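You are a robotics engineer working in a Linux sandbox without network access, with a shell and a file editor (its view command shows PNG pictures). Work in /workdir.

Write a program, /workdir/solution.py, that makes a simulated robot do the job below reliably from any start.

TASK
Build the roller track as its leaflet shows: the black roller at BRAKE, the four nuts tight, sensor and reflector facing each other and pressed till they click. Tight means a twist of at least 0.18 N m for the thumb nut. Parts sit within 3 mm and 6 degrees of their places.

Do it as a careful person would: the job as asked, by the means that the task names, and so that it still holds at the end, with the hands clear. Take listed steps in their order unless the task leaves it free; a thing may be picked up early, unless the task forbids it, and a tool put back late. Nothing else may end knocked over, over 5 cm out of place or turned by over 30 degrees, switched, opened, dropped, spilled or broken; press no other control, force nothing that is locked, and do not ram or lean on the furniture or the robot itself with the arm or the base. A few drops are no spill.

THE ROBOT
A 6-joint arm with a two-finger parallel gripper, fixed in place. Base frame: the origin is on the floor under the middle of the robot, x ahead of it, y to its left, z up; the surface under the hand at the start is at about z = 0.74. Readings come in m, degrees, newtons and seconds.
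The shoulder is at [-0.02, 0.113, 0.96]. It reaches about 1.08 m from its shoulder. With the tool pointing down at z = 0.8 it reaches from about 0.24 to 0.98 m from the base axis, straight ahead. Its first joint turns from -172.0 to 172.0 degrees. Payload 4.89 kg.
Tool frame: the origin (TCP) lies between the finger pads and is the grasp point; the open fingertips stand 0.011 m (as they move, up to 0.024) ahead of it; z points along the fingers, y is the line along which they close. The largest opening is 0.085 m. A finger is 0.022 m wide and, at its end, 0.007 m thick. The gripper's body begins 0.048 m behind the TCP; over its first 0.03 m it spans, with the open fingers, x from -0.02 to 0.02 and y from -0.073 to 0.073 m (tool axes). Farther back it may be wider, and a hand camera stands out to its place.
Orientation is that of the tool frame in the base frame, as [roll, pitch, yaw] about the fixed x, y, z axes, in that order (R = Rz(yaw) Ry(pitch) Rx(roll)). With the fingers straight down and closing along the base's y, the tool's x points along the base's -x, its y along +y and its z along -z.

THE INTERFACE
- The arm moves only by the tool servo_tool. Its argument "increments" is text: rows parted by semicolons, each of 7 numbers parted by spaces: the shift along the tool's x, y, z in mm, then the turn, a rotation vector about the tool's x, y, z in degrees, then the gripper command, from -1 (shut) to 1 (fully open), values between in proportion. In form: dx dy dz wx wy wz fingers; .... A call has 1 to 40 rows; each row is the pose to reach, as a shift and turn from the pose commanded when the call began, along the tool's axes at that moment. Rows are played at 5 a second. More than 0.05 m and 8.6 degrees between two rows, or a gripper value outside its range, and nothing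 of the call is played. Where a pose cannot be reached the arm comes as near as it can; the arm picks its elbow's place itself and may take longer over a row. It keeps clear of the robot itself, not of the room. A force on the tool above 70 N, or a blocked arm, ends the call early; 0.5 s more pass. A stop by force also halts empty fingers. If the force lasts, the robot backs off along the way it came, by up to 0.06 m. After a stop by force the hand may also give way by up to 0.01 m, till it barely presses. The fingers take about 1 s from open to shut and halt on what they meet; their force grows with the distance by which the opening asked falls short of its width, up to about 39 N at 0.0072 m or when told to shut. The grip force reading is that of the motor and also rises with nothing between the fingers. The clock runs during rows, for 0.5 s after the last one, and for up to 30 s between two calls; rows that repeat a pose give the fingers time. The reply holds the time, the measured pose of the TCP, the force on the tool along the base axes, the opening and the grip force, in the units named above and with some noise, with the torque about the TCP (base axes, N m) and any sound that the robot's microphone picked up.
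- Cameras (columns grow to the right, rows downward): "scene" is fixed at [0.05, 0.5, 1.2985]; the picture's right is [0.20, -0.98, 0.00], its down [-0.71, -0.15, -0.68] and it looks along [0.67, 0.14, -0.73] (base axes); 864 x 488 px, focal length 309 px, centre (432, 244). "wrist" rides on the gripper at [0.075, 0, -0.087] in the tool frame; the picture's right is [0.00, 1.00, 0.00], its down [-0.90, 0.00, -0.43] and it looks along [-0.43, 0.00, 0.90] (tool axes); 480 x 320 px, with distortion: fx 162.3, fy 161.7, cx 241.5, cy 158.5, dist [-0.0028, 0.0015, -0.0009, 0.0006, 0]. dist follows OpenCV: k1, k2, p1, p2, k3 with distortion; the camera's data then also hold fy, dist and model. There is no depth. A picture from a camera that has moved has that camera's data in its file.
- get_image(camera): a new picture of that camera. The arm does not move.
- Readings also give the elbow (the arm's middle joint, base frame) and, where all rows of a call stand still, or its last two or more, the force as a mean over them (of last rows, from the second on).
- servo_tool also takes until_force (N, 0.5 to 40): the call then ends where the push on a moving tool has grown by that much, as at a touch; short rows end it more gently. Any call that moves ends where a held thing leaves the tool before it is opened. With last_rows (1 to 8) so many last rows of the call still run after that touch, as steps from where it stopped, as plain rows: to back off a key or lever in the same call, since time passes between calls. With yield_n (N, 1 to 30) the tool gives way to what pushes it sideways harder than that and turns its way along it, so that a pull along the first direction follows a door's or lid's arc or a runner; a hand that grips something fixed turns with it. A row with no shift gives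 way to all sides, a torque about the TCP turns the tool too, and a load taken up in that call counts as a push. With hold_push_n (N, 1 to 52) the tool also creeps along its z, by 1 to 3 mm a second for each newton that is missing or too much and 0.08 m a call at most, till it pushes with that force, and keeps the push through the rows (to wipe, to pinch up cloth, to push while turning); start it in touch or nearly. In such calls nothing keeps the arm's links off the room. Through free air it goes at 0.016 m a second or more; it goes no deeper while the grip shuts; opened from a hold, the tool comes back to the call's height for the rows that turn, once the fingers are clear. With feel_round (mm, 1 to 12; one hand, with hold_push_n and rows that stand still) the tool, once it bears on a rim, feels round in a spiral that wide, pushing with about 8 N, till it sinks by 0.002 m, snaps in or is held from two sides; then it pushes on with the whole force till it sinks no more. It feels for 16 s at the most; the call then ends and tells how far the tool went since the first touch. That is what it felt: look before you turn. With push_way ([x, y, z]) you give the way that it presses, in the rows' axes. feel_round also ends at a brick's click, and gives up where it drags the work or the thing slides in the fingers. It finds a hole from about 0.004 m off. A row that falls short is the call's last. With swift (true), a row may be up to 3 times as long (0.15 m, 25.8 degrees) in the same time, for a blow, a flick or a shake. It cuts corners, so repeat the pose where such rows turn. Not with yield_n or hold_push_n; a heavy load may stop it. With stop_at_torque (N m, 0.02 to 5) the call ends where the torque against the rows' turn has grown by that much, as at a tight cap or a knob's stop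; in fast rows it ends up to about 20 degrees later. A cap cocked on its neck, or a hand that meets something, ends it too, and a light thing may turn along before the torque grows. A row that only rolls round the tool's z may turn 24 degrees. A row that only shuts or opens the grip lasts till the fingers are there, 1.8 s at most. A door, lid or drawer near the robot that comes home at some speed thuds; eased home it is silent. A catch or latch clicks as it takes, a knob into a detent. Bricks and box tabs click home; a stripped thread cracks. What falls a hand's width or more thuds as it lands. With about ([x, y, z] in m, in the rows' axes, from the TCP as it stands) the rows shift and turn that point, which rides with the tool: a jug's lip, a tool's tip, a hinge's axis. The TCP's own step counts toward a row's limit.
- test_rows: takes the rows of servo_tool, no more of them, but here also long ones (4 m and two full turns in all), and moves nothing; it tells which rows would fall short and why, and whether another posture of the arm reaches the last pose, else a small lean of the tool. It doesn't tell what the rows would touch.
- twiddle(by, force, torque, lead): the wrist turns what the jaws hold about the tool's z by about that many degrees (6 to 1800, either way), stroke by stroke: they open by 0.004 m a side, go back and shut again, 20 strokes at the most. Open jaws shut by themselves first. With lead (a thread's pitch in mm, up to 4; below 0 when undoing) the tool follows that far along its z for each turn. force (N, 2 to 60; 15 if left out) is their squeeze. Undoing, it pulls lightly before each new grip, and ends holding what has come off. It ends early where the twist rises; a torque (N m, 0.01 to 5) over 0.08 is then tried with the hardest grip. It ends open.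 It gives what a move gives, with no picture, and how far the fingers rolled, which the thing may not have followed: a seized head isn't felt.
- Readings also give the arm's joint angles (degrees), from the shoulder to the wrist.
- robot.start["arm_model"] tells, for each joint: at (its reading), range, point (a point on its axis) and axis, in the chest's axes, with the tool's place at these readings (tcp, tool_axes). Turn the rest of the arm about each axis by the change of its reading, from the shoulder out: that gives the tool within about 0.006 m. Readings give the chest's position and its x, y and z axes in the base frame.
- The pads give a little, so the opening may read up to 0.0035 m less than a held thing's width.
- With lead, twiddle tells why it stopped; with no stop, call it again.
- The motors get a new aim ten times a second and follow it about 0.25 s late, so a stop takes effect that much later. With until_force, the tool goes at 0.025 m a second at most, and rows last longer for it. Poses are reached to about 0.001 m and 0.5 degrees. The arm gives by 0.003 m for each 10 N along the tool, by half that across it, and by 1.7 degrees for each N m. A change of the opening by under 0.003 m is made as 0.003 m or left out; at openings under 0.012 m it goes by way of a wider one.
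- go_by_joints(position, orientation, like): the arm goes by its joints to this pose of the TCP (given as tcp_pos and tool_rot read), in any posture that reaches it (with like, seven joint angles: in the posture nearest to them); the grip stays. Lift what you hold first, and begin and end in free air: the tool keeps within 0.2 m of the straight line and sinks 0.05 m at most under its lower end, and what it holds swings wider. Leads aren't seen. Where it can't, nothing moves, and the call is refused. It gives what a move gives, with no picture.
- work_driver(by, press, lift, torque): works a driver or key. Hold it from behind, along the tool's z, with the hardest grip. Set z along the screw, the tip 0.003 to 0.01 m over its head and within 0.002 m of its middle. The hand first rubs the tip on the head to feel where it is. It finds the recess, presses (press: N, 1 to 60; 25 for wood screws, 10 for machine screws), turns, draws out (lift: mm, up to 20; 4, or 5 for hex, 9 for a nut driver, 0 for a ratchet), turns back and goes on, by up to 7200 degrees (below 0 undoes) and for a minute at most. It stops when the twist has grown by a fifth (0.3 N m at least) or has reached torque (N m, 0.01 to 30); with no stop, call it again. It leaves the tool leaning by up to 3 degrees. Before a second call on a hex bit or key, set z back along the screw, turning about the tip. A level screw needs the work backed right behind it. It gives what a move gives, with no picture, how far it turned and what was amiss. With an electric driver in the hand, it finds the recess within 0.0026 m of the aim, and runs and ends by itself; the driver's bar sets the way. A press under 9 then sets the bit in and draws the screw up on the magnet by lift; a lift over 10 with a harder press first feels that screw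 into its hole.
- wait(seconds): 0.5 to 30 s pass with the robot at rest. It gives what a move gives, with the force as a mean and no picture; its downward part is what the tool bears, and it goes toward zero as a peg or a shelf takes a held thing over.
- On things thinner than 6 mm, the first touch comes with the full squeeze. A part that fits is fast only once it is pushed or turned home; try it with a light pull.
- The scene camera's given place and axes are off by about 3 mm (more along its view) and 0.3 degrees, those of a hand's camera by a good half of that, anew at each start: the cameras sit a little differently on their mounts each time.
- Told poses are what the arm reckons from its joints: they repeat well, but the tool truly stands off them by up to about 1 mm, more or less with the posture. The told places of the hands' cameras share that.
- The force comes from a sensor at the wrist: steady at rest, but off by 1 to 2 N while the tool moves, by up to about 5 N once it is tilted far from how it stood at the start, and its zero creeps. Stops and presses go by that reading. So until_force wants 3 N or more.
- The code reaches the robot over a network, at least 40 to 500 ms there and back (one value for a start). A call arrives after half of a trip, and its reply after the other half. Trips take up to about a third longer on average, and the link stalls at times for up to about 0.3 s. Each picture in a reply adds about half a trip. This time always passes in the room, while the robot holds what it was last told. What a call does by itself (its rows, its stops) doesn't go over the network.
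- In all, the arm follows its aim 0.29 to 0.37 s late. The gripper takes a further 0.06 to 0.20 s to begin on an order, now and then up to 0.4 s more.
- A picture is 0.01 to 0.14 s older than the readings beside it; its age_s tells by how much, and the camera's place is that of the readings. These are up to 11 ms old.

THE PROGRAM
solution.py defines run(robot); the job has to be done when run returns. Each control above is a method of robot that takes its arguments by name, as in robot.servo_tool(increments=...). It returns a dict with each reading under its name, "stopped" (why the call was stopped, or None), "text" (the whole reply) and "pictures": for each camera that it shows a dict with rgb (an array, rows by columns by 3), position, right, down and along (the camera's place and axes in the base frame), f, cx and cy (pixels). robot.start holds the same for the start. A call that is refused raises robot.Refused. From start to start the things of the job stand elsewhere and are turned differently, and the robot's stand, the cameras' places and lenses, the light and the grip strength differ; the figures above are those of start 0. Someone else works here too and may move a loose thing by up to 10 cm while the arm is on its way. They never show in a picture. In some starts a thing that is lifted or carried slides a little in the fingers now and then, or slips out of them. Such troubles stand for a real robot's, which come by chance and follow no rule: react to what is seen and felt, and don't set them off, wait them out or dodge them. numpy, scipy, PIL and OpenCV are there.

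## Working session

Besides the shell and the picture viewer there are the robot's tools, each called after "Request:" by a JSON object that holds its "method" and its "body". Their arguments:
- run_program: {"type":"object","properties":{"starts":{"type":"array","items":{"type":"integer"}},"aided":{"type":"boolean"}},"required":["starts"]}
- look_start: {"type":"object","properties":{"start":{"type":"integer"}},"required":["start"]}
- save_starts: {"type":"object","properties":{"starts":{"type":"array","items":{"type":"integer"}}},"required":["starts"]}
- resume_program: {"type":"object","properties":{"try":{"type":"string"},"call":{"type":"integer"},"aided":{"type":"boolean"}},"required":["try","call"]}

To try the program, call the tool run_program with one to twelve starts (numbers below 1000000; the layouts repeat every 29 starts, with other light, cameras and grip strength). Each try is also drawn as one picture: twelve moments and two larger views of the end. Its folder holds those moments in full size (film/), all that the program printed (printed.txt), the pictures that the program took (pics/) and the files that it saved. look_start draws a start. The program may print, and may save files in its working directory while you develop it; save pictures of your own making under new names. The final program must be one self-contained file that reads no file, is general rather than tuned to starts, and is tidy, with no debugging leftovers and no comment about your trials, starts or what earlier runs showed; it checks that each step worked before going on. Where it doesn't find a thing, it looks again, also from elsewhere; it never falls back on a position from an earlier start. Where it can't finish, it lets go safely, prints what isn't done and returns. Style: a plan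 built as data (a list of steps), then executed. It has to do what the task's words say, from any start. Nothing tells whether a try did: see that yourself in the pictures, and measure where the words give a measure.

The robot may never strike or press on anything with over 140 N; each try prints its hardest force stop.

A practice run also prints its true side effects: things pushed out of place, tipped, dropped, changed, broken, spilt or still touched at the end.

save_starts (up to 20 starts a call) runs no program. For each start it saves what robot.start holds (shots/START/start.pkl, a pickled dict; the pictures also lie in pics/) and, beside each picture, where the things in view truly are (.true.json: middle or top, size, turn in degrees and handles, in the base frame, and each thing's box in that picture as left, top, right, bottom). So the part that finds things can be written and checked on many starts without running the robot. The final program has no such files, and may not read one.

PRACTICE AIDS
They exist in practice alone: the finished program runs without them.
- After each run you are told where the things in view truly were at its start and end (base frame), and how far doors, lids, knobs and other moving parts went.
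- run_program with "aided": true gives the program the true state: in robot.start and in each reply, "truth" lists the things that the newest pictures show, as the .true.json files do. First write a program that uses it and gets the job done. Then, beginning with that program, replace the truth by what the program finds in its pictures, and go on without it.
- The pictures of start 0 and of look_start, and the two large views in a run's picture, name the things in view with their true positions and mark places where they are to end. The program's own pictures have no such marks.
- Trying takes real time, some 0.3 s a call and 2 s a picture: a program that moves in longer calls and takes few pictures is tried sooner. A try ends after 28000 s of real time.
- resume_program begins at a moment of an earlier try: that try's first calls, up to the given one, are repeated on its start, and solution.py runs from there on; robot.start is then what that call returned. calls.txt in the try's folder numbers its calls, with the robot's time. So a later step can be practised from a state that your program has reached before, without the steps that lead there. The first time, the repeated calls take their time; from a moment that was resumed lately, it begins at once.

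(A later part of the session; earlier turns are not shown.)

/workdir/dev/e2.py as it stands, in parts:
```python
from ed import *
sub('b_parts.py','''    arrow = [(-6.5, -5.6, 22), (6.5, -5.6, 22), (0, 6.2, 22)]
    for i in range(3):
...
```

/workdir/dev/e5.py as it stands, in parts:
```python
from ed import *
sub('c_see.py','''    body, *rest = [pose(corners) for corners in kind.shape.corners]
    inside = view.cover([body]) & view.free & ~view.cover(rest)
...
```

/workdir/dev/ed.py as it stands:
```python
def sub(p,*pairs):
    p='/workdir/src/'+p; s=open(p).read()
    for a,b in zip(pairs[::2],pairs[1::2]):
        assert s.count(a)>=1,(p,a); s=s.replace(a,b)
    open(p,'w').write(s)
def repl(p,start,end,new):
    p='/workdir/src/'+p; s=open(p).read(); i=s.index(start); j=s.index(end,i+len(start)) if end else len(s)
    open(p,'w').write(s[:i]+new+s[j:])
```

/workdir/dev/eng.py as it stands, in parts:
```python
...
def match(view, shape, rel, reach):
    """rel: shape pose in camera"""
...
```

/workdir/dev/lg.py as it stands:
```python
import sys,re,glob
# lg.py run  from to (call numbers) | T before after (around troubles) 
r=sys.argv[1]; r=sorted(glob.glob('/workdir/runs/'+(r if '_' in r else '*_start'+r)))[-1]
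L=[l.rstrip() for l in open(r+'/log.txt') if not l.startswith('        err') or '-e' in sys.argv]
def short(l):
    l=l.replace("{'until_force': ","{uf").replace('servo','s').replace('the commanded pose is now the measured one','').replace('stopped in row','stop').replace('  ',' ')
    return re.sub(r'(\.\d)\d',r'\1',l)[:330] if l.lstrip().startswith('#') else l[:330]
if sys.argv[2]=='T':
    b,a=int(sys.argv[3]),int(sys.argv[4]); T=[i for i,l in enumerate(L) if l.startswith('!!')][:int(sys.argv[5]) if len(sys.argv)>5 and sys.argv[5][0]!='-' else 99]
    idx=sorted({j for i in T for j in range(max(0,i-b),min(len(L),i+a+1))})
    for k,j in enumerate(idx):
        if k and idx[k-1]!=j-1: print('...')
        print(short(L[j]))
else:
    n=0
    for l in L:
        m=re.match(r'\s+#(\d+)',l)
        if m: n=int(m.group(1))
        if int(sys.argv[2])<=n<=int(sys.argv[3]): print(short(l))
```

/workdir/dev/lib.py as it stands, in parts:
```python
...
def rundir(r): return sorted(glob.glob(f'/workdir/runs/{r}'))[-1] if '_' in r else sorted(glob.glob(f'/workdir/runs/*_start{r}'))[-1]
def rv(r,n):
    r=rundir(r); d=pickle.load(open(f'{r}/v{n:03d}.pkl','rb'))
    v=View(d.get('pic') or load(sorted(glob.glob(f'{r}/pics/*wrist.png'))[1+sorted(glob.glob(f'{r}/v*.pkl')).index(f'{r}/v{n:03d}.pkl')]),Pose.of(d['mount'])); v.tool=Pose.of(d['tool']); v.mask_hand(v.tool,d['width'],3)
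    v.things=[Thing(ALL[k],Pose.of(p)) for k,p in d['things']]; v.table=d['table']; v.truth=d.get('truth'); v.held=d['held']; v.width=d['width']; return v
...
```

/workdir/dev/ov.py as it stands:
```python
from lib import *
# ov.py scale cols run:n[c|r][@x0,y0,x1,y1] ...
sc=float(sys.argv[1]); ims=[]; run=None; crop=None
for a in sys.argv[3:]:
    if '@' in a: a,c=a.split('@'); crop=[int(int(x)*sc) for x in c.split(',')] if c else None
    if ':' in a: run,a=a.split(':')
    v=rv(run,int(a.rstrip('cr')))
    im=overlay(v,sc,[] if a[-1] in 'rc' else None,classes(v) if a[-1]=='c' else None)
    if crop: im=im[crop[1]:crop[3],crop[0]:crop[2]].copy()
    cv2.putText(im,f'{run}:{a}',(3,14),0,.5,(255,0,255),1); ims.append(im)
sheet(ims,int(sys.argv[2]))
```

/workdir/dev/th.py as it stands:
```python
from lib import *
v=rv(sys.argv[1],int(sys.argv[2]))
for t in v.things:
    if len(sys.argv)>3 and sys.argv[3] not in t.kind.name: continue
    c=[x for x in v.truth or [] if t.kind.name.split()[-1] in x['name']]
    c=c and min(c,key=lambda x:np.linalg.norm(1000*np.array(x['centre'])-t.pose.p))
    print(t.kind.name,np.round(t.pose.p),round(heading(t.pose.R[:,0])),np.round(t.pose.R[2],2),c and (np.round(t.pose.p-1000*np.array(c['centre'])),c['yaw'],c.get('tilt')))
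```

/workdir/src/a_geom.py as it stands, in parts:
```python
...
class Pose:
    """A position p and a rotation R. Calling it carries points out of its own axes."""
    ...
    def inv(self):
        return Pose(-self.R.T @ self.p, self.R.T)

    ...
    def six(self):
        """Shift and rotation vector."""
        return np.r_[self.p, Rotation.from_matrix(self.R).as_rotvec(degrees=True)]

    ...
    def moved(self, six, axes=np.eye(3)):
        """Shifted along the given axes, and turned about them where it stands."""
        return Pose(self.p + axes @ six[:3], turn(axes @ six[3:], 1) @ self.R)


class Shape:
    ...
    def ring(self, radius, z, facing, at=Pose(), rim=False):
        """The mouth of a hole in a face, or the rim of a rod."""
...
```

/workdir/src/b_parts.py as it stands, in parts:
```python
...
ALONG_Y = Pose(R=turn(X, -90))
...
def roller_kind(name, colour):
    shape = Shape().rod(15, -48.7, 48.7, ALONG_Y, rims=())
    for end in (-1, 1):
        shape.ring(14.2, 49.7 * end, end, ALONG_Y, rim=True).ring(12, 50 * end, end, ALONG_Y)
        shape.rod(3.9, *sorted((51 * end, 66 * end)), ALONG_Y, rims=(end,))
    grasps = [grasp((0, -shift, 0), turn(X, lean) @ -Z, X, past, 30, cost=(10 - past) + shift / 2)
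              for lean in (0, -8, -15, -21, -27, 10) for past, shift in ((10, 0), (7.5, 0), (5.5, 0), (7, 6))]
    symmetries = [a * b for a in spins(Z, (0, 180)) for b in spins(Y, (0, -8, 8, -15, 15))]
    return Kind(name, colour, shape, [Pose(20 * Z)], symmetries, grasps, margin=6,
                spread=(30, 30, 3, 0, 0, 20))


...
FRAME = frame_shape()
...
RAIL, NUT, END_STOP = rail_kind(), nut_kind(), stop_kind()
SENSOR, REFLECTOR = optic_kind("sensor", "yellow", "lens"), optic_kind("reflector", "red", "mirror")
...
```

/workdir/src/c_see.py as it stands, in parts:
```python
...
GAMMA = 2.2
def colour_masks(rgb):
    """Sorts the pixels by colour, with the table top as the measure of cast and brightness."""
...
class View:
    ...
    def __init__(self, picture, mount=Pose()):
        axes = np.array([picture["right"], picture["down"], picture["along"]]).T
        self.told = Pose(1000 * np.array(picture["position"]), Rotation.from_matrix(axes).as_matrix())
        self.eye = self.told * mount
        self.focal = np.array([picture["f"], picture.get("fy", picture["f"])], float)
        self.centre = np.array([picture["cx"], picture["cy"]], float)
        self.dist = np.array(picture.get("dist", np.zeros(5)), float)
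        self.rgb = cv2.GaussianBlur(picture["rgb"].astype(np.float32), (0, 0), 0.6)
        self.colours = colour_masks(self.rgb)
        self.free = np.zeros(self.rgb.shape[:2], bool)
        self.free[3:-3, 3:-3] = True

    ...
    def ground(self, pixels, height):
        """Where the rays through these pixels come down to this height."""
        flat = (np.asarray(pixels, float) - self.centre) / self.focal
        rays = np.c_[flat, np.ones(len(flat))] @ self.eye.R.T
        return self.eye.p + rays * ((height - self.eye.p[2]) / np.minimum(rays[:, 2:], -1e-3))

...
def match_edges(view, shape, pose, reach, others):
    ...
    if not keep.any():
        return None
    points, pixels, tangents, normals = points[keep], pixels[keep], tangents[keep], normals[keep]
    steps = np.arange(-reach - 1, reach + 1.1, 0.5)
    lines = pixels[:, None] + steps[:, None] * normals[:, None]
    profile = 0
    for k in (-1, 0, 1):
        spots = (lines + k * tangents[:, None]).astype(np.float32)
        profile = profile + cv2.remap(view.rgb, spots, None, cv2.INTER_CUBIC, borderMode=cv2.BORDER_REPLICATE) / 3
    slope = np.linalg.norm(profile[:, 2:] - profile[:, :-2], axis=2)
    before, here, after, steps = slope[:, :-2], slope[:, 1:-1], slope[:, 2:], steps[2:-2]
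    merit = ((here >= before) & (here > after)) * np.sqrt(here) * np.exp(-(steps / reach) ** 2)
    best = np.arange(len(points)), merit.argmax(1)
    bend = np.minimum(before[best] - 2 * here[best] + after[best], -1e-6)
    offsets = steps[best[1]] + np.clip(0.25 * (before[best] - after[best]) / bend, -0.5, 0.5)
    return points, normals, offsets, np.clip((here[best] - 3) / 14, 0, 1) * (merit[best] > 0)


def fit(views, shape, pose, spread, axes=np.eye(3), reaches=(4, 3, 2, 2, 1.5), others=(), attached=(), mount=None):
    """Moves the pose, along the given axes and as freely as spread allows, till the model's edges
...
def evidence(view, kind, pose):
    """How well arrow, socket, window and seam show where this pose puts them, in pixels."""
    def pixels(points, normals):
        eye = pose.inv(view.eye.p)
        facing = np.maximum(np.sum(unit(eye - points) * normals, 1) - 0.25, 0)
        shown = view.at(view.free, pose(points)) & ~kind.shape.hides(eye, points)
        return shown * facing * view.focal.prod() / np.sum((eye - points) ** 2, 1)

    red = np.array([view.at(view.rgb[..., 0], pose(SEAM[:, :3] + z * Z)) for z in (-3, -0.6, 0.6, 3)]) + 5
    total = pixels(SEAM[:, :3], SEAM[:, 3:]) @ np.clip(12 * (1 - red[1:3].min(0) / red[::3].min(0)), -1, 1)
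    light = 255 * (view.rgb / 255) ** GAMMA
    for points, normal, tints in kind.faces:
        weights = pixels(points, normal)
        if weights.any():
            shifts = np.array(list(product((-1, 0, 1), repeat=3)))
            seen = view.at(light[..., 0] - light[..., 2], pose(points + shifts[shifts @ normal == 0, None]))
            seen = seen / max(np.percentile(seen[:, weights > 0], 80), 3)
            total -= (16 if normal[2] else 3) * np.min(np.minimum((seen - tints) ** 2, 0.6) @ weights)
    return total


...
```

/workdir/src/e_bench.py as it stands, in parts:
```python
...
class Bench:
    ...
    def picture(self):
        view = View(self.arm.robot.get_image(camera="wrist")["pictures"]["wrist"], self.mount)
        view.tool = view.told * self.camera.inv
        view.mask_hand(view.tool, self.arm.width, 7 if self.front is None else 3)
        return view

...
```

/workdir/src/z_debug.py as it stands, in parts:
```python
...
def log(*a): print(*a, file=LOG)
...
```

View /workdir/dev/c.png

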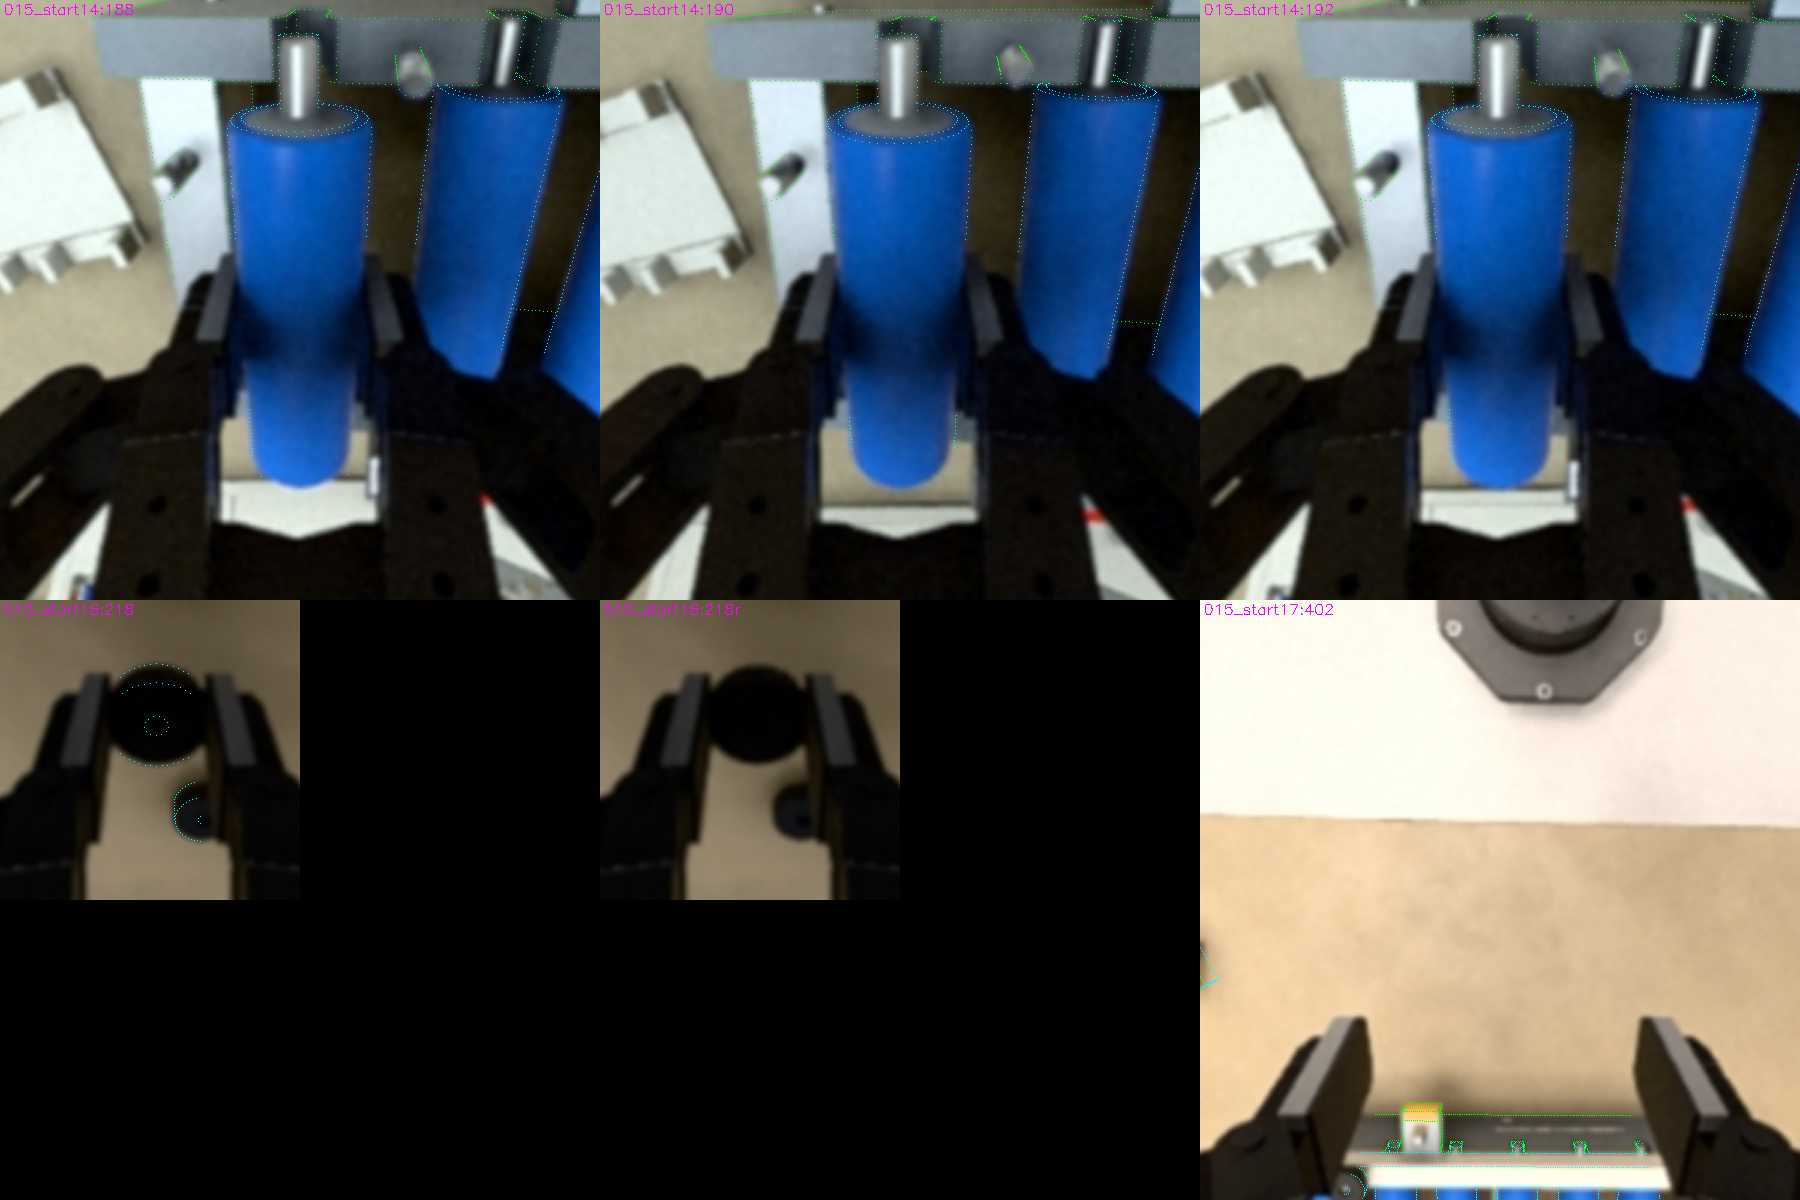

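```bash
cd /workdir/dev; cat > t17.py <<'E'
# held-part fits from the nominal grasp against truth
from lib import *
import re
def heldviews(r):
    L=open(rundir(r)+'/log.txt').read().split('\n'); out=[]
    for i,l in enumerate(L):
        if l.startswith('  held'):
            n=int([x for x in L[i-2:i] if 'picture' in x][-1].split()[0][1:]); out.append(n)
    return out
if __name__=='__main__':
  name=sys.argv[1]; rows=[]
  for r in sys.argv[2:]:
    E=[]
    for n in heldviews(r):
        v=rv(r,n); t=v.things[-1]
        if name not in t.kind.name or not v.held: continue
        tr=[x for x in v.truth if name in x['name']]
        if not tr: continue
        tr=min(tr,key=lambda x:np.linalg.norm(1000*np.array(x['centre'])-t.pose.p)); c=1000*np.array(tr['centre'])
        if np.linalg.norm(c-t.pose.p)>12: continue
        old=v.tool.R.T@(t.pose.p-c)
        # start from the truth position, unbiased prior offset
        res=[]
        for dz in (-1.5,1.5):
            p,a,_=fit([v],t.kind.shape,Pose(c+dz*v.tool.R[:,2],t.pose.R).moved(np.r_[0,0,0,0,dz,0],v.tool.R),t.kind.play,v.tool.R)
            res.append(np.r_[v.tool.R.T@(p.p-c),(Pose(R=v.tool.R.T@p.R@t.pose.R.T@v.tool.R)).six[4],a])
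        E.append(np.r_[old,np.mean(res,0),(res[1]-res[0])[[2,3]]/3])
    E=np.array(E)
    if len(E): print(r,len(E),'old',E[:,:3].mean(0),E[:,:3].std(0),'new',E[:,3:6].mean(0),E[:,3:6].std(0),'agr',E[:,7].mean().round(2),E[:,7].min().round(2),'prior',E[:,8:].mean(0))
E
R="015_start12 015_start13 015_start14 015_start15 015_start16 015_start17"; python3 t17.py roller $R; python3 - <<'E'
from ed import *
sub('b_parts.py','''        shape.ring(14.2, 49.7 * end, end, ALONG_Y, rim=True).ring(12, 50 * end, end, ALONG_Y)
''','''        shape.ring(15, 48.9 * end, -end, ALONG_Y).ring(14.2, 49.7 * end, end, ALONG_Y).ring(12, 50 * end, end, ALONG_Y)
''')
E
python3 t17.py roller $R
```

```text
015_start12 6 old [-0.04  1.13  0.76] [0.39 0.33 0.48] new [0.1  1.11 0.43] [0.36 0.32 0.46] agr 0.87 0.81 prior [0.23 0.05]
015_start13 14 old [-0.09 -0.6   1.42] [0.86 0.43 0.6 ] new [-0.2  -0.59  0.81] [0.4  0.4  0.49] agr 0.86 0.75 prior [0.4 0.3]
015_start14 30 old [ 0.97  0.53 -0.53] [0.45 0.41 1.73] new [ 0.97  0.34 -0.52] [0.43 0.32 1.05] agr 0.81 0.64 prior [0.46 0.13]
015_start15 14 old [0.36 0.67 0.29] [0.64 0.36 0.53] new [0.25 0.64 0.15] [0.43 0.35 0.42] agr 0.88 0.77 prior [ 0.2  -0.03]
015_start16 14 old [-0.56  0.58  0.52] [0.49 0.42 0.5 ] new [-0.33  0.57  0.25] [0.38 0.42 0.39] agr 0.9 0.76 prior [ 0.16 -0.05]
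015_start17 14 old [-0.57 -0.15  1.1 ] [0.61 0.53 0.6 ] new [-0.49 -0.12  0.65] [0.44 0.5  0.4 ] agr 0.88 0.8 prior [0.31 0.15]
015_start12 6 old [-0.04  1.13  0.76] [0.39 0.33 0.48] new [0.03 1.03 0.7 ] [0.36 0.29 0.48] agr 0.88 0.81 prior [ 0.19 -0.05]
015_start13 14 old [-0.09 -0.6   1.42] [0.86 0.43 0.6 ] new [-0.19 -0.59  0.96] [0.41 0.41 0.48] agr 0.89 0.76 prior [0.3  0.13]
015_start14 30 old [ 0.97  0.53 -0.53] [0.45 0.41 1.73] new [ 0.93  0.3  -0.39] [0.43 0.32 1.16] agr 0.84 0.7 prior [ 0.33 -0.1 ]
015_start15 14 old [0.36 0.67 0.29] [0.64 0.36 0.53] new [0.28 0.64 0.35] [0.42 0.35 0.4 ] agr 0.9 0.8 prior [ 0.16 -0.07]
015_start16 14 old [-0.56  0.58  0.52] [0.49 0.42 0.5 ] new [-0.36  0.58  0.45] [0.36 0.41 0.41] agr 0.92 0.78 prior [ 0.15 -0.07]
015_start17 14 old [-0.57 -0.15  1.1 ] [0.61 0.53 0.6 ] new [-0.51 -0.15  0.83] [0.42 0.53 0.38] agr 0.9 0.81 prior [0.25 0.05]
```

```bash
cd /workdir/dev; cat > st.py <<'E'
import sys,glob,re,collections,numpy as np
np.set_printoptions(precision=2,suppress=True,linewidth=200)
S=collections.defaultdict(list)
for r in sys.argv[1:]:
  for d in sorted(glob.glob(f'/workdir/runs/{r}*')):
    step=''; n=0; tag=d.split('start')[-1]
    for l in open(d+'/log.txt'):
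        m=re.match(r'\s+#(\d+)',l)
        if m: n=int(m.group(1))
        if l.startswith('=='): step=re.sub(r' \d| at BRAKE|lay in the |put on |the |thumb |guide |light ','',l[3:].strip())
        w=l.replace('[',' ').replace(']',' ').split()
        if l.startswith('  shows'): S['shows',step].append((f'{tag}#{n}',[float(x) for x in w[1:]]))
        if l.startswith('  held'): S['held',step].append((f'{tag}#{n}',[float(x) for x in w[1:]]))
        if l.startswith('  frame'): S['frame',step].append((f'{tag}#{n}',[float(w[1])]))
for k in sorted(S):
    A=np.array([x[1] for x in S[k]]); o=np.argsort(A[:,0])[:3]
    s=f'{k[0]} {k[1][:20]:20s} n{len(A)} med {np.median(A[:,0]):.2f} low '+' '.join(f'{A[i,0]:.2f}({S[k][i][0]})' for i in o)
    if A.shape[1]>1:
        G=A[A[:,1]>0.3] if (A[:,1]>.3).any() else A
        s+=f' col {np.sort(A[:,1])[:3]} max|off| {np.round(np.abs(G[:,2:]).max(0),1)} z {G[:,4].mean():.1f}'
    print(s)
E
python3 st.py 015
```

```text
frame black roller         n14 med 0.88 low 0.77(16#30) 0.81(16#39) 0.84(13#30)
frame blue roller          n90 med 0.86 low 0.71(16#117) 0.76(16#107) 0.77(13#153)
frame click reflector home n10 med 0.84 low 0.77(16#414) 0.77(16#428) 0.78(15#376)
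frame click sensor home    n10 med 0.84 low 0.72(16#471) 0.72(16#487) 0.80(14#540)
frame end stop             n10 med 0.83 low 0.68(15#311) 0.79(13#318) 0.79(15#320)
frame rail                 n28 med 0.92 low 0.79(15#183) 0.83(16#151) 0.85(16#172)
frame reflector            n14 med 0.82 low 0.76(17#377) 0.79(15#374) 0.80(16#403)
frame sensor               n13 med 0.88 low 0.73(16#469) 0.74(16#462) 0.85(14#516)
frame start nut            n43 med 0.89 low 0.73(13#209) 0.73(16#340) 0.79(16#303)
frame tighten nut          n40 med 0.90 low 0.73(16#313) 0.76(17#288) 0.77(13#220)
held black roller         n12 med 0.92 low 0.77(17#30) 0.89(13#30) 0.90(12#39) col [0.93 0.93 0.93] max|off| [1.  0.7 2.  0.  1.6 0.1] z -0.2
held blue roller          n80 med 0.88 low 0.76(14#160) 0.76(14#61) 0.76(16#115) col [0.74 0.75 0.85] max|off| [4.3 0.8 2.1 0.  6.1 0.3] z -0.5
held end stop             n10 med 1.00 low 1.00(13#316) 1.00(13#318) 1.00(14#407) col [0.93 0.95 0.95] max|off| [1.2 0.7 1.  0.  0.8 0.2] z 0.1
held rail                 n20 med 1.00 low 0.77(14#270) 0.83(14#272) 0.94(17#147) col [0.84 0.86 0.88] max|off| [17.   0.6  5.5  0.   4.9  0.2] z 0.0
held reflector            n24 med 0.96 low 0.82(16#403) 0.84(17#368) 0.85(15#367) col [0.05 0.34 0.46] max|off| [16.   0.7  1.6  0.  10.2  0.1] z 0.1
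held sensor               n21 med 0.93 low 0.72(17#460) 0.79(13#419) 0.82(15#404) col [0.38 0.61 0.68] max|off| [3.4 0.7 2.  0.  9.  0.4] z 0.3
held start nut            n43 med 0.84 low 0.32(16#218) 0.34(16#265) 0.39(16#283) col [0.87 0.88 0.88] max|off| [2.1 0.4 0.6 0.  0.  0. ] z 0.3
shows black roller         n7 med 0.81 low 0.68(13#37) 0.75(15#37) 0.80(14#37) col [0.95 0.95 0.96] max|off| [0.6 1.2 2.5 1.2 0.  0.3] z -1.9
shows blue roller          n34 med 0.92 low 0.29(14#213) 0.40(14#215) 0.85(16#90) col [0.   0.   0.82] max|off| [0.9 1.7 2.2 1.4 0.  0.5] z 0.2
shows click reflector home n5 med 0.92 low 0.72(16#428) 0.90(14#480) 0.92(17#396) col [0.78 0.82 0.83] max|off| [0.3 1.  1.6 0.6 0.3 0.2] z -0.8
shows click sensor home    n5 med 0.83 low 0.75(14#540) 0.80(17#485) 0.83(15#451) col [0.86 0.91 0.91] max|off| [0.8 1.3 1.1 1.  0.9 0.4] z 0.7
shows end stop             n5 med 0.96 low 0.88(16#369) 0.92(15#320) 0.96(13#325) col [0.95 0.96 0.97] max|off| [0.7 1.  1.1 0.6 1.2 0.2] z 0.0
shows rail                 n18 med 0.99 low 0.81(16#162) 0.85(15#185) 0.88(16#160) col [0.63 0.64 0.66] max|off| [2.  0.9 4.6 1.4 0.6 0.4] z 2.3
shows reflector            n5 med 0.83 low 0.70(16#412) 0.72(13#390) 0.83(17#377) col [0.76 0.79 0.82] max|off| [0.4 1.5 2.  0.7 0.3 0.2] z -1.7
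shows sensor               n5 med 0.76 low 0.66(14#523) 0.75(16#469) 0.76(17#467) col [0.88 0.89 0.94] max|off| [0.7 1.1 1.3 0.7 1.2 0.4] z 0.3
shows start nut            n20 med 0.95 low 0.79(16#311) 0.83(14#330) 0.85(13#238) col [0.77 0.78 0.78] max|off| [1.2 0.8 2.  0.1 0.2 0. ] z -0.9
shows tighten nut          n20 med 0.94 low 0.82(15#301) 0.86(15#214) 0.86(16#352) col [0.69 0.69 0.74] max|off| [1.  0.8 1.9 0.2 0.3 0. ] z -0.9
```

```bash
cd /workdir/dev; grep -H -B1 '^  held' ../runs/015_start*/log.txt | tr -d '[]' | awk '/picture/{n=$2} /held/{x=($5<0?-$5:$5); p=($9<0?-$9:$9); if (x>4||p>7||$4<0.65) print substr($1,13,7), n, $3,$4,"|",$5,$6,$7,$8,$9,$10}'
```

```text
start13 #96 0.84 0.85 | -4.28 -0.06 1.61 -0.00 -0.74 0.22
start13 #361 0.92 0.79 | 3.59 -0.00 1.00 0.01 9.13 -0.05
start13 #363 0.97 0.61 | -3.46 -0.00 -1.56 0.00 -10.23 0.05
start14 #270 0.77 0.91 | 17.03 -0.35 5.47 -0.00 4.86 0.01
start14 #430 1.0 0.34 | -15.96 -0.00 -0.17 -0.00 0.41 0.00
start14 #432 1.0 0.05 | -0.22 -0.00 -0.04 0.00 0.10 -0.00
start15 #404 0.82 0.61 | -3.44 -0.66 -1.02 0.04 -7.82 0.43
start15 #406 0.9 0.69 | 1.86 0.17 1.98 -0.00 9.04 0.08
start17 #352 0.97 0.46 | -0.21 0.00 0.57 0.00 0.12 -0.00
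start17 #442 0.88 0.38 | -0.70 -0.25 0.32 0.00 1.26 0.08
```

```bash
cd /workdir/dev; python3 lg.py 015_start14 264 281 | cut -c1-150 | grep -v 'picture'; python3 lg.py 015_start14 422 446 | cut -c1-150 | grep -v 'picture';  rm -f c.png; python3 ov.py 2 4 015_start14:270@140,60,340,280 272 430 432 015_start13:361 363 015_start15:404 406
```

```text
 observe 0.1s 8 new: gone:
  #265 t560 s 4 p [106.0 -242.4 71.8] F [ 0.2 -0.4 0.8] w 26.4
  #266 t563 s {uf6} 10 p [105.8 -242.6 38.7] F [0.3 0.2 1.1] w 26.4
  #267 t566 s {uf6} 8 p [105.8 -242.3 27.0] F [0.1 0.2 1.2] w 26.4
  #268 t568 s 1 p [105.9 -242.4 26.9] F [-0.  0.1 1.2] w 16.0
  #269 t570 s 8 p [105.4 -243.2 76.3] F [ 0.4 0.3 -0.7] w 16.0
 held 0.77 0.91 [17.03 -0.35 5.47 -0.00 4.86 0.01]
 insert guide rail
  #271 t574 s 12 p [-10.8 -59.7 135.9] F [ 0.4 -0.  0.4] w 16.0
 held 0.83 0.9 [1.24 0.04 -0.64 0.00 -0.44 0.02]
 frame 0.95 [608.55 509.96 -49.71]
  #273 t576 s 4 p [-9.2 -59.3 128.9] F [0.6 0.2 0.4] w 16.0
  #274 t578 s 3 p [-10.2 -59.9 125.5] F [ 0.6 0.1 -0.3] w 16.0
  #275 t580 s 3 p [-8.9 -59.7 123.2] F [1. 0.1 3.3] w 16.0
  #276 t582 s {uf6} 24 p [-9.1 -59.7 114.9] F [0.7 0.4 2.7] w 16.0 stop 9: touch
  #277 t589 s {'hold_push_n': 12, 'feel_round': 3, 'push_way': [0.0627390040000013, 0.06965911775835165, 0.977771525741118]} 5 p [-4.5 -59.8 86.6] F [
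  #278 t591 s {uf6} 3 p [-4.5 -59.8 88.6] F [ 0.2 0.4 -0.1] w 16.0
  #279 t592 s 1 p [-4.4 -59.7 88.6] F [0.3 0.3 0.6] w 21.9
  #280 t595 s 9 p [-12.3 -59.8 157.9] F [0.4 0.2 0.4] w 21.9
 check guide rail
 frame 0.94 [608.21 509.76 -49.76]
 shows 1.0 0.96 [-1.04 0.00 3.11 -0.02 0.47 -0.01]
 observe 0.1s 2 new: gone:
 route 1.8s reflector [333. -81. 11.] [(46, -135, 0.0), (45, 15, 0.0), (0, 29, 0.0), (0, -11, 0.0)]
 take
  #423 t1513 s 20 p [415.9 -101.5 78.8] F [-2.6 -1.1 -0.1] w 36.0
 observe 0.0s 2 new: gone:
  #425 t1515 s 4 p [397.6 -96.7 60.3] F [-2.7 -1.8 -0.1] w 36.0
  #426 t1518 s {uf6} 10 p [375.5 -90.5 37.5] F [-1.9 -0.8 -0.2] w 36.0
  #427 t1520 s {uf6} 8 p [366.9 -87.8 29.4] F [-1.9 -1.4 -0.7] w 36.0
  #428 t1522 s 1 p [366.9 -87.8 29.4] F [-1.9 -1.6 -0.4] w 21.9
  #429 t1525 s 8 p [387.7 -94.2 68.9] F [-2.8 -1. -1.3] w 21.9
 held 1.0 0.34 [-15.96 -0.00 -0.17 -0.00 0.41 0.00]
 put_down
  #431 t1532 s 29 p [8.0 -216.2 88.8] F [-2. -0.9 -0.6] w 21.9
 held 1.0 0.05 [-0.22 -0.00 -0.04 0.00 0.10 -0.00]
  #433 t1534 s 4 p [7.3 -215.1 76.4] F [-1.9 -0.9 -0.2] w 21.9
  #434 t1540 s {uf4} 22 p [8.1 -214.7 55.7] F [-2. -1. -0.4] w 21.9
  #435 t1541 s 1 p [8.1 -214.7 55.8] F [-2. -1.1 -0.4] w 35.5
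  #436 t1544 s 9 p [39.8 -177.6 105.5] F [-1.9 -0.9 -1. ] w 35.5
 study
  #437 t1549 s 19 p [-24.7 -215.6 96.8] F [0.9 0.4 2.7] w 70.7
 observe 0.2s 2 new: reflector[ -8 -230  22]0.66(0.78, 0.6, 1.0) gone: reflector[  0 -220  22]0.00()
 study
  #439 t1557 s 33 p [23.7 -230.1 97.0] F [-0.9 -0.8 1. ] w 70.7
 observe 0.1s 2 new: gone:
 attitudes [(9, [0, 0, 1]), (-91, [0, 0, -1])]
  #441 t1565 s 32 p [-32.2 -229.0 96.6] F [0.9 0.6 2.2] w 70.7
 observe 0.1s 2 new: gone:
 attitudes [(-67, [0, 0, 1]), (-257, [0, 0, -1])]
 route 0.0s reflector [ -8. -230.  21.] [(1, 25, 0.0), (0, -11, 0.0)]
 take
  #443 t1570 s 14 p [-5.0 -230.3 114.8] F [ 0. -0.1 2. ] w 35.5
 observe 0.1s 2 new: gone:
  #445 t1571 s 2 p [-5.1 -230.0 115.1] F [ 0. -0.1 2.2] w 35.5
 observe 0.1s 2 new: gone:
```

View /workdir/dev/c.png

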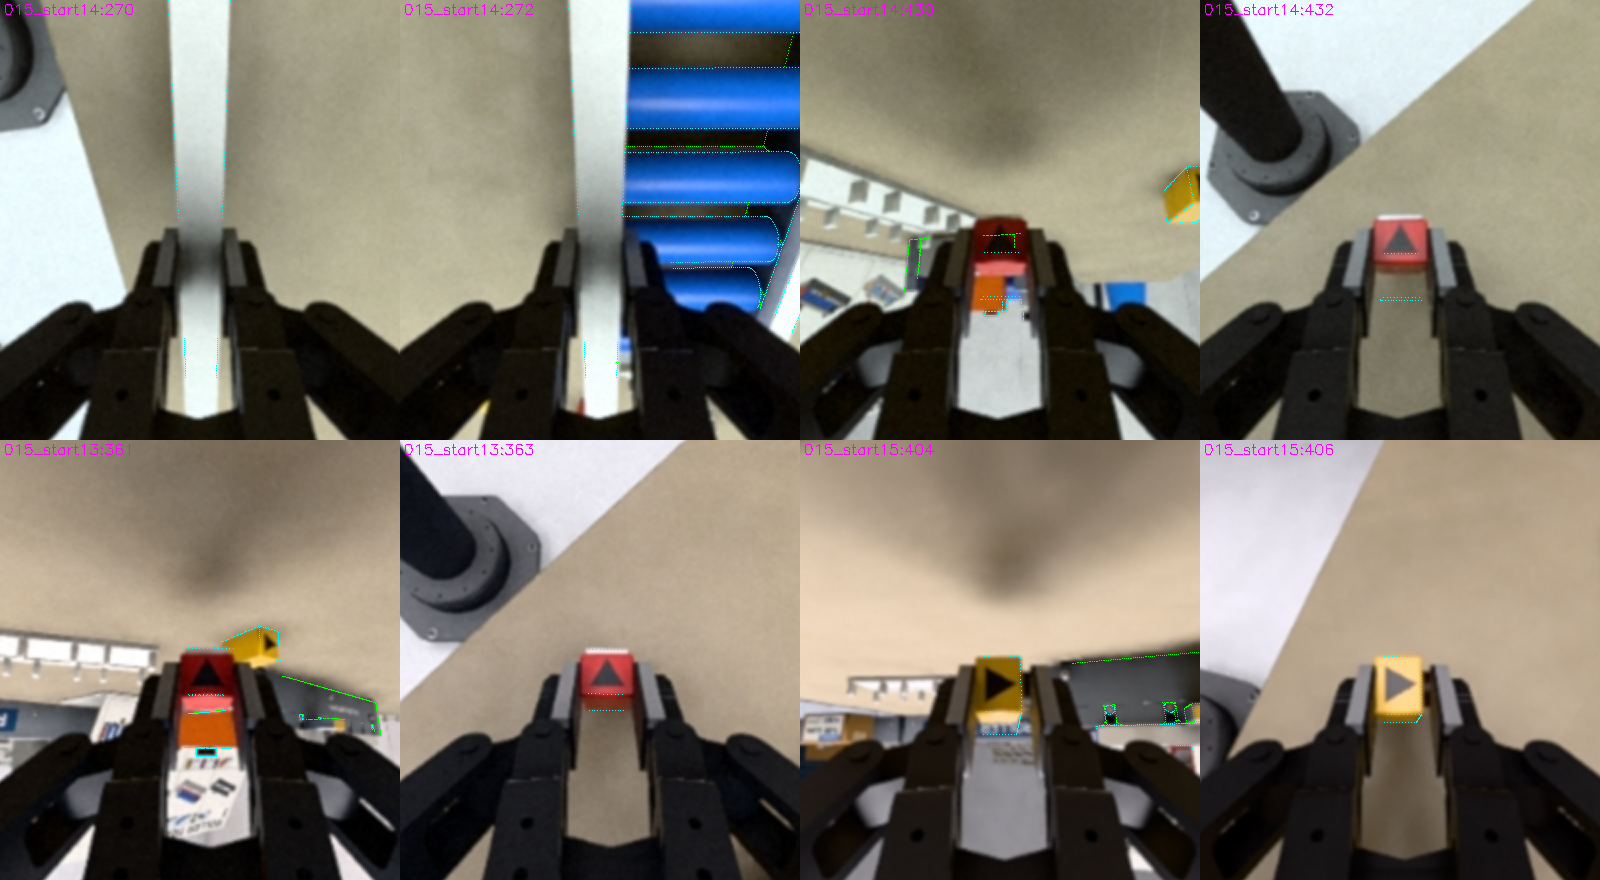

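```bash
cd /workdir/dev; python3 - <<'E'
from lib import *
for n in (264,270,272):
    v=rv('015_start14',n)
    for x in v.truth:
        if 'rail' in x['name']: print(n,x,'in tool',v.tool.inv(1000*np.array(x['centre'])))
    print('   est',[(v.tool.inv*t.pose).six for t in v.things if t.kind is RAIL])
E
rm -f c.png; python3 ov.py 3 2 015_start14:270@160,0,320,120 272 015_start14:251 253 2>&1 | tail -1; python3 lg.py 015_start14 245 256 | grep -B1 held
```

```text
264 {'name': 'guide rail', 'centre': [0.489, 0.276, 0.748], 'size': [0.3, 0.016, 0.016], 'yaw': 128.0, 'tilt': 0, 'foot_top_z': [0.74, 0.756]} in tool [ 5.55  1.43 89.49]
264 {'name': 'guide rail', 'centre': [0.65, 0.554, 0.808], 'size': [0.3, 0.016, 0.016], 'yaw': -50.0, 'tilt': 0, 'foot_top_z': [0.8, 0.816]} in tool [127.28 298.6   28.83]
   est [array([127.94, 297.68,  28.91,   4.06, 179.95,  -0.2 ]), array([-17.35,   0.38,  89.56, 179.87,   0.19,   0.01])]
270 {'name': 'guide rail', 'centre': [0.487, 0.276, 0.797], 'size': [0.3, 0.016, 0.016], 'yaw': 128.0, 'tilt': 0, 'foot_top_z': [0.789, 0.806]} in tool [ 6.24 -0.   19.73]
270 {'name': 'guide rail', 'centre': [0.65, 0.554, 0.808], 'size': [0.3, 0.016, 0.016], 'yaw': -50.0, 'tilt': 0, 'foot_top_z': [0.8, 0.816]} in tool [127.26 298.66   8.31]
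   est [array([ 127.92,  297.73,    8.38,   -4.21, -179.93,    0.11]), array([ -0.97,  -0.35,  24.17, 179.84,   0.02,  -7.63])]
272 {'name': 'guide rail', 'centre': [0.553, 0.482, 0.857], 'size': [0.3, 0.016, 0.016], 'yaw': 130.0, 'tilt': 5, 'foot_top_z': [0.836, 0.877]} in tool [ 5.83 -0.13 19.16]
272 {'name': 'guide rail', 'centre': [0.65, 0.554, 0.808], 'size': [0.3, 0.016, 0.016], 'yaw': -50.0, 'tilt': 0, 'foot_top_z': [0.8, 0.816]} in tool [  2.41 120.38  68.77]
   est [array([   3.62,  120.28,   68.75,   -0.16, -175.17,   -0.1 ]), array([   0.27,   -0.31,   23.53, -179.86,   -0.05,    6.95])]
  #251 picture
 held 1.0 0.9 [-0.13 -0.32 -0.00 -0.00 0.60 -0.09]
--
  #253 picture
 held 1.0 0.92 [-0.13 -0.09 -0.25 -0.00 0.33 0.06]
```

```bash
cd /workdir/dev; grep -n 'rail' ../runs/015_start14/log.txt | grep observe | sed 's/blue roller[^)]*)//g; s/thumb nut[^)]*)//g' | cut -c1-250; for n in 16 18 20 245 264; do python3 th.py 015_start14 $n rail; done 2>&1 | grep -v '^ \|Trace\|Error'; rm -f c.png; python3 ov.py 1.6 2 015_start14:16 18 20 264
```

```text
31:  observe 0.2s 8 new:    black roller[-302  -43   17]0.96(0.88, 1.0, 1.0) guide rail[ 109 -244    8]0.59(0.88, 0.8, 0.5) guide rail[  15 -175    8]0.95(0.86, 1.0, 1.0)   gone:
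guide rail [495. 266. 748.] 128 [0. 0. 1.] (array([  6., -10.,  -0.]), 128.0, 0)
guide rail [486. 382. 748.] -39 [ 0. -0.  1.] (array([ 0., -2., -0.]), -39.0, 0)
guide rail [495. 266. 748.] 128 [0. 0. 1.] (array([  6., -10.,  -0.]), 128.0, 0)
guide rail [486. 383. 748.] -39 [ 0. -0.  1.] (array([-0., -1., -0.]), -39.0, 0)
guide rail [502. 257. 748.] 128 [0. 0. 1.] (array([ 13., -19.,  -0.]), 128.0, 0)
guide rail [487. 383. 748.] -39 [ 0. -0.  1.] (array([ 1., -1., -0.]), -39.0, 0)
guide rail [502. 257. 748.] 128 [0. 0. 1.] (array([ 13., -19.,  -0.]), 128.0, 0)
guide rail [486. 384. 748.] -39 [ 0. -0.  1.] (array([-0., -0., -0.]), -39.0, 0)
guide rail [649. 554. 808.] -50 [0. 0. 1.] (array([-1., -0., -0.]), -50.0, 0)
guide rail [502. 257. 748.] 128 [0. 0. 1.] (array([ 13., -19.,  -0.]), 128.0, 0)
```

View /workdir/dev/c.png

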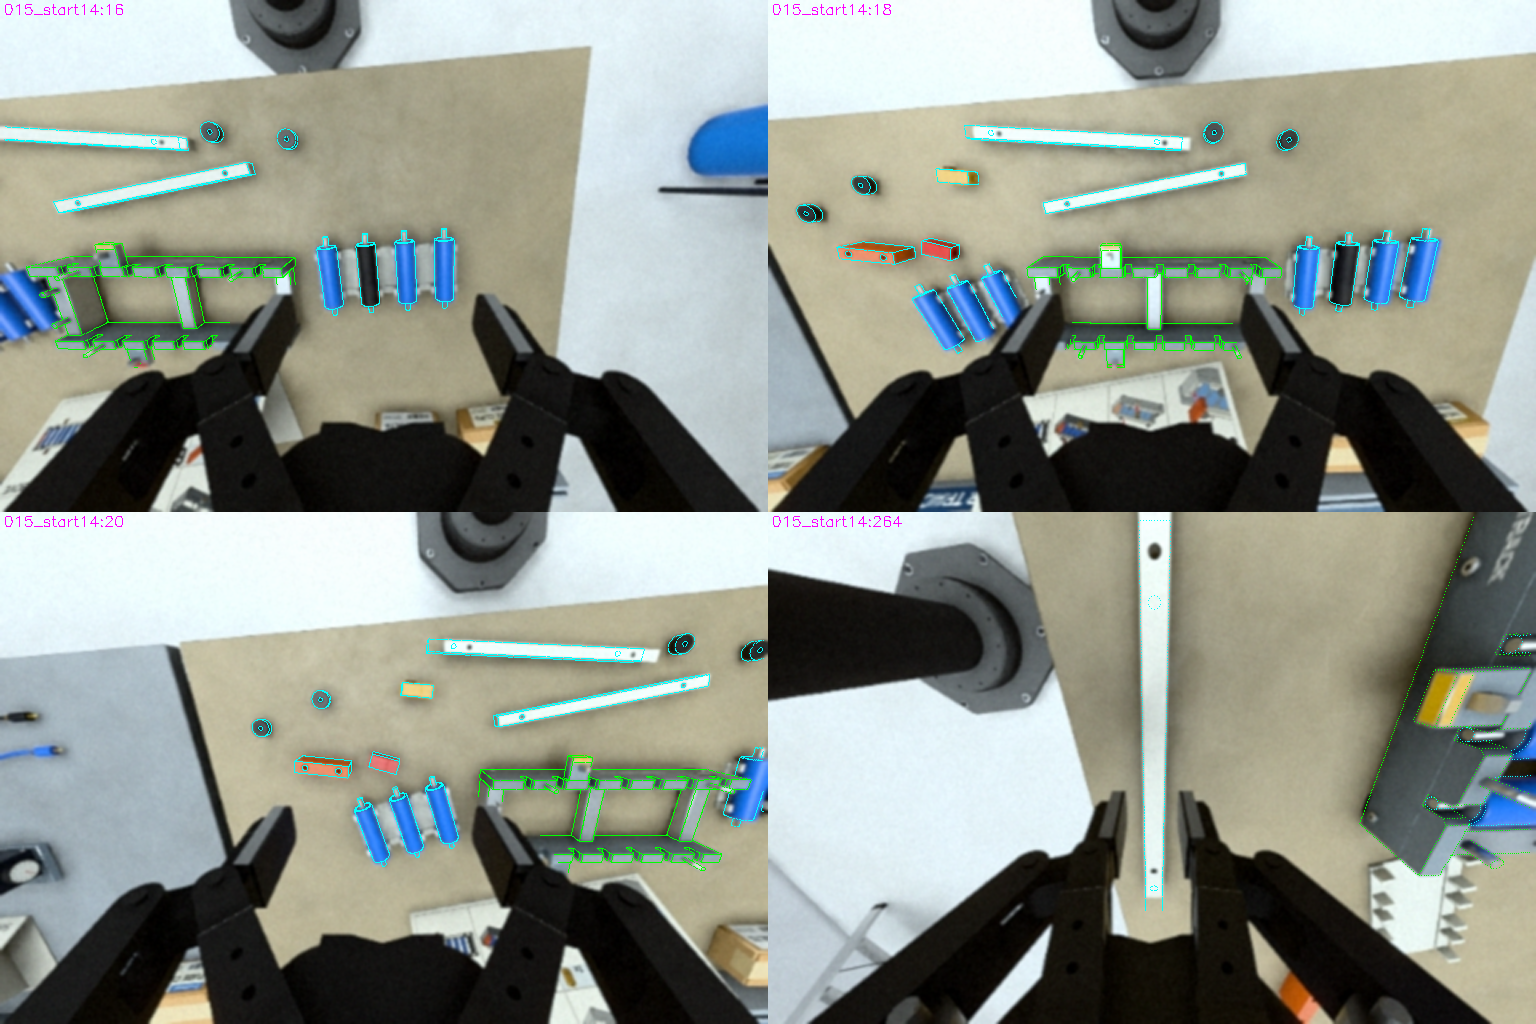

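```bash
cd /workdir/dev; cat > t18.py <<'E'
# edge bias: fits with free height, against truth, for mounted / held / loose things and the frame
from lib import *
import collections
S=collections.defaultdict(list)
for r in sys.argv[1:]:
    L=open(rundir(r)+'/log.txt').read().split('\n')
    for i,l in enumerate(L):
        mode=l.split()[0] if l.strip() else ''
        if mode not in('shows','held'): continue
        n=int([x for x in L[max(i-4,0):i] if 'picture' in x][-1].split()[0][1:]); v=rv(r,n)
        if mode=='held': t=v.things[-1]; others=[]
        else:
            c=v.ground([v.centre],v.table+60)[0]; M=[t for t in v.things[1:] if t.pose.p[2]>v.table+40]
            if not M: continue
            t=M[-1]; others=[o for o in v.things if o is not t]
        key=t.kind.name.split()[-1]; tr=[x for x in v.truth if key in x['name']]
        if not tr: continue
        c=min((1000*np.array(x['centre']) for x in tr),key=lambda c:np.linalg.norm(c-t.pose.p))
        if np.linalg.norm(c-t.pose.p)>7: continue
        if t.kind is SENSOR: c=c-0*t.pose.R[:,1]
        p,a,_=fit([v],t.kind.shape,Pose(c,t.pose.R),(2,2,2,1,1,1) if mode=='shows' else t.kind.play,v.tool.R,others=others)
        S[mode,t.kind.name].append(np.r_[v.tool.R.T@(p.p-c),a])
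        F=v.things[0]
        if mode=='shows':
            p,a,_=fit([v],FRAME,F.pose,(5,5,3,.02,.02,.5),others=v.things[1:]); S['frame','z'].append(np.r_[F.pose.inv(p.p),a])
for k in sorted(S):
    A=np.array(S[k]); print(f'{k[0]:5s} {k[1]:12s} {len(A):3d} mean',A.mean(0),'sd',A.std(0),'min',A[:,3].min().round(2))
E
R="015_start13 015_start14 015_start15 015_start16 015_start17"; python3 t18.py $R; cp ../src/c_see.py /tmp/c_see_gamma.py; python3 - <<'E'
from ed import *
sub('c_see.py','''        self.colours = colour_masks(self.rgb)
''','''        self.light = cv2.GaussianBlur((picture["rgb"].astype(np.float32) / 255) ** GAMMA, (0, 0), 0.6)
        self.colours = colour_masks(self.rgb)
''','cv2.remap(view.rgb, spots','cv2.remap(view.light, spots',
'''    slope = np.linalg.norm(profile[:, 2:]''','''    profile *= 255 / GAMMA / (profile.mean(1, keepdims=True) + 0.004) ** (1 - 1 / GAMMA)
    slope = np.linalg.norm(profile[:, 2:]''',
'''    light = 255 * (view.rgb / 255) ** GAMMA
''','','light[..., 0] - light[..., 2]','view.light[..., 0] - view.light[..., 2]','80), 3)','80), 0.012)')
E
echo; python3 t18.py $R
```

```text
frame z            110 mean [ 0.1   0.12 -0.28  0.85] sd [0.29 0.52 0.68 0.08] min 0.55
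held  black roller  10 mean [0.04 0.19 0.67 0.92] sd [0.75 0.57 0.19 0.06] min 0.76
held  blue roller   76 mean [0.22 0.18 0.23 0.89] sd [0.71 0.58 1.03 0.07] min 0.63
held  end stop      10 mean [-0.39  0.08  0.47  1.  ] sd [0.52 0.45 0.28 0.  ] min 0.99
held  guide rail    18 mean [-0.53  0.18 -0.27  0.99] sd [0.4  0.67 0.36 0.02] min 0.94
held  sensor        21 mean [0.1  0.19 0.39 0.79] sd [1.14 1.1  0.42 0.17] min 0.4
held  thumb nut     43 mean [-0.58  0.05  0.29  0.74] sd [0.44 0.25 0.07 0.16] min 0.41
shows black roller   6 mean [-0.5  -0.03  2.05  0.79] sd [0.31 0.34 0.4  0.05] min 0.7
shows blue roller   31 mean [-0.22 -0.01 -0.06  0.92] sd [0.65 0.53 0.94 0.04] min 0.8
shows end stop       5 mean [ 0.28  0.14 -0.28  0.94] sd [0.44 0.47 0.75 0.03] min 0.92
shows guide rail    18 mean [ 0.43 -0.09 -2.15  0.97] sd [0.64 0.58 1.19 0.03] min 0.86
shows sensor        10 mean [ 1.01  0.07 -0.47  0.72] sd [1.02 0.51 0.68 0.11] min 0.62
shows thumb nut     40 mean [-0.51  0.01  0.57  0.94] sd [0.52 0.56 0.57 0.05] min 0.77

frame z            110 mean [ 0.09  0.08 -0.08  0.81] sd [0.29 0.53 0.6  0.09] min 0.54
held  black roller  10 mean [ 0.38  0.2  -0.49  0.87] sd [0.76 0.56 0.27 0.1 ] min 0.69
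held  blue roller   76 mean [ 0.24  0.13 -0.14  0.89] sd [0.65 0.6  0.83 0.07] min 0.68
held  end stop      10 mean [-0.02  0.02 -0.07  1.  ] sd [0.57 0.45 0.34 0.01] min 0.96
held  guide rail    18 mean [-0.22  0.18  0.22  0.79] sd [0.41 0.67 0.23 0.11] min 0.55
held  sensor        21 mean [0.5  0.13 0.48 0.86] sd [1.3  1.23 0.25 0.13] min 0.54
held  thumb nut     43 mean [-0.27  0.05 -0.01  0.53] sd [0.45 0.26 0.07 0.08] min 0.37
shows black roller   6 mean [ 0.63 -0.02 -1.13  0.71] sd [0.34 0.33 0.32 0.05] min 0.61
shows blue roller   31 mean [-0.89 -0.08  1.54  0.92] sd [0.52 0.6  0.78 0.08] min 0.67
shows end stop       5 mean [-0.29  0.02  0.7   0.97] sd [0.4  0.44 0.63 0.03] min 0.94
shows guide rail    18 mean [ 0.06  0.01 -0.16  0.97] sd [0.52 0.64 0.64 0.05] min 0.8
shows sensor        10 mean [ 0.24 -0.02 -0.21  0.74] sd [1.16 0.54 0.73 0.14] min 0.45
shows thumb nut     40 mean [-0.21 -0.05 -0.16  0.88] sd [0.53 0.6  0.66 0.07] min 0.7
```

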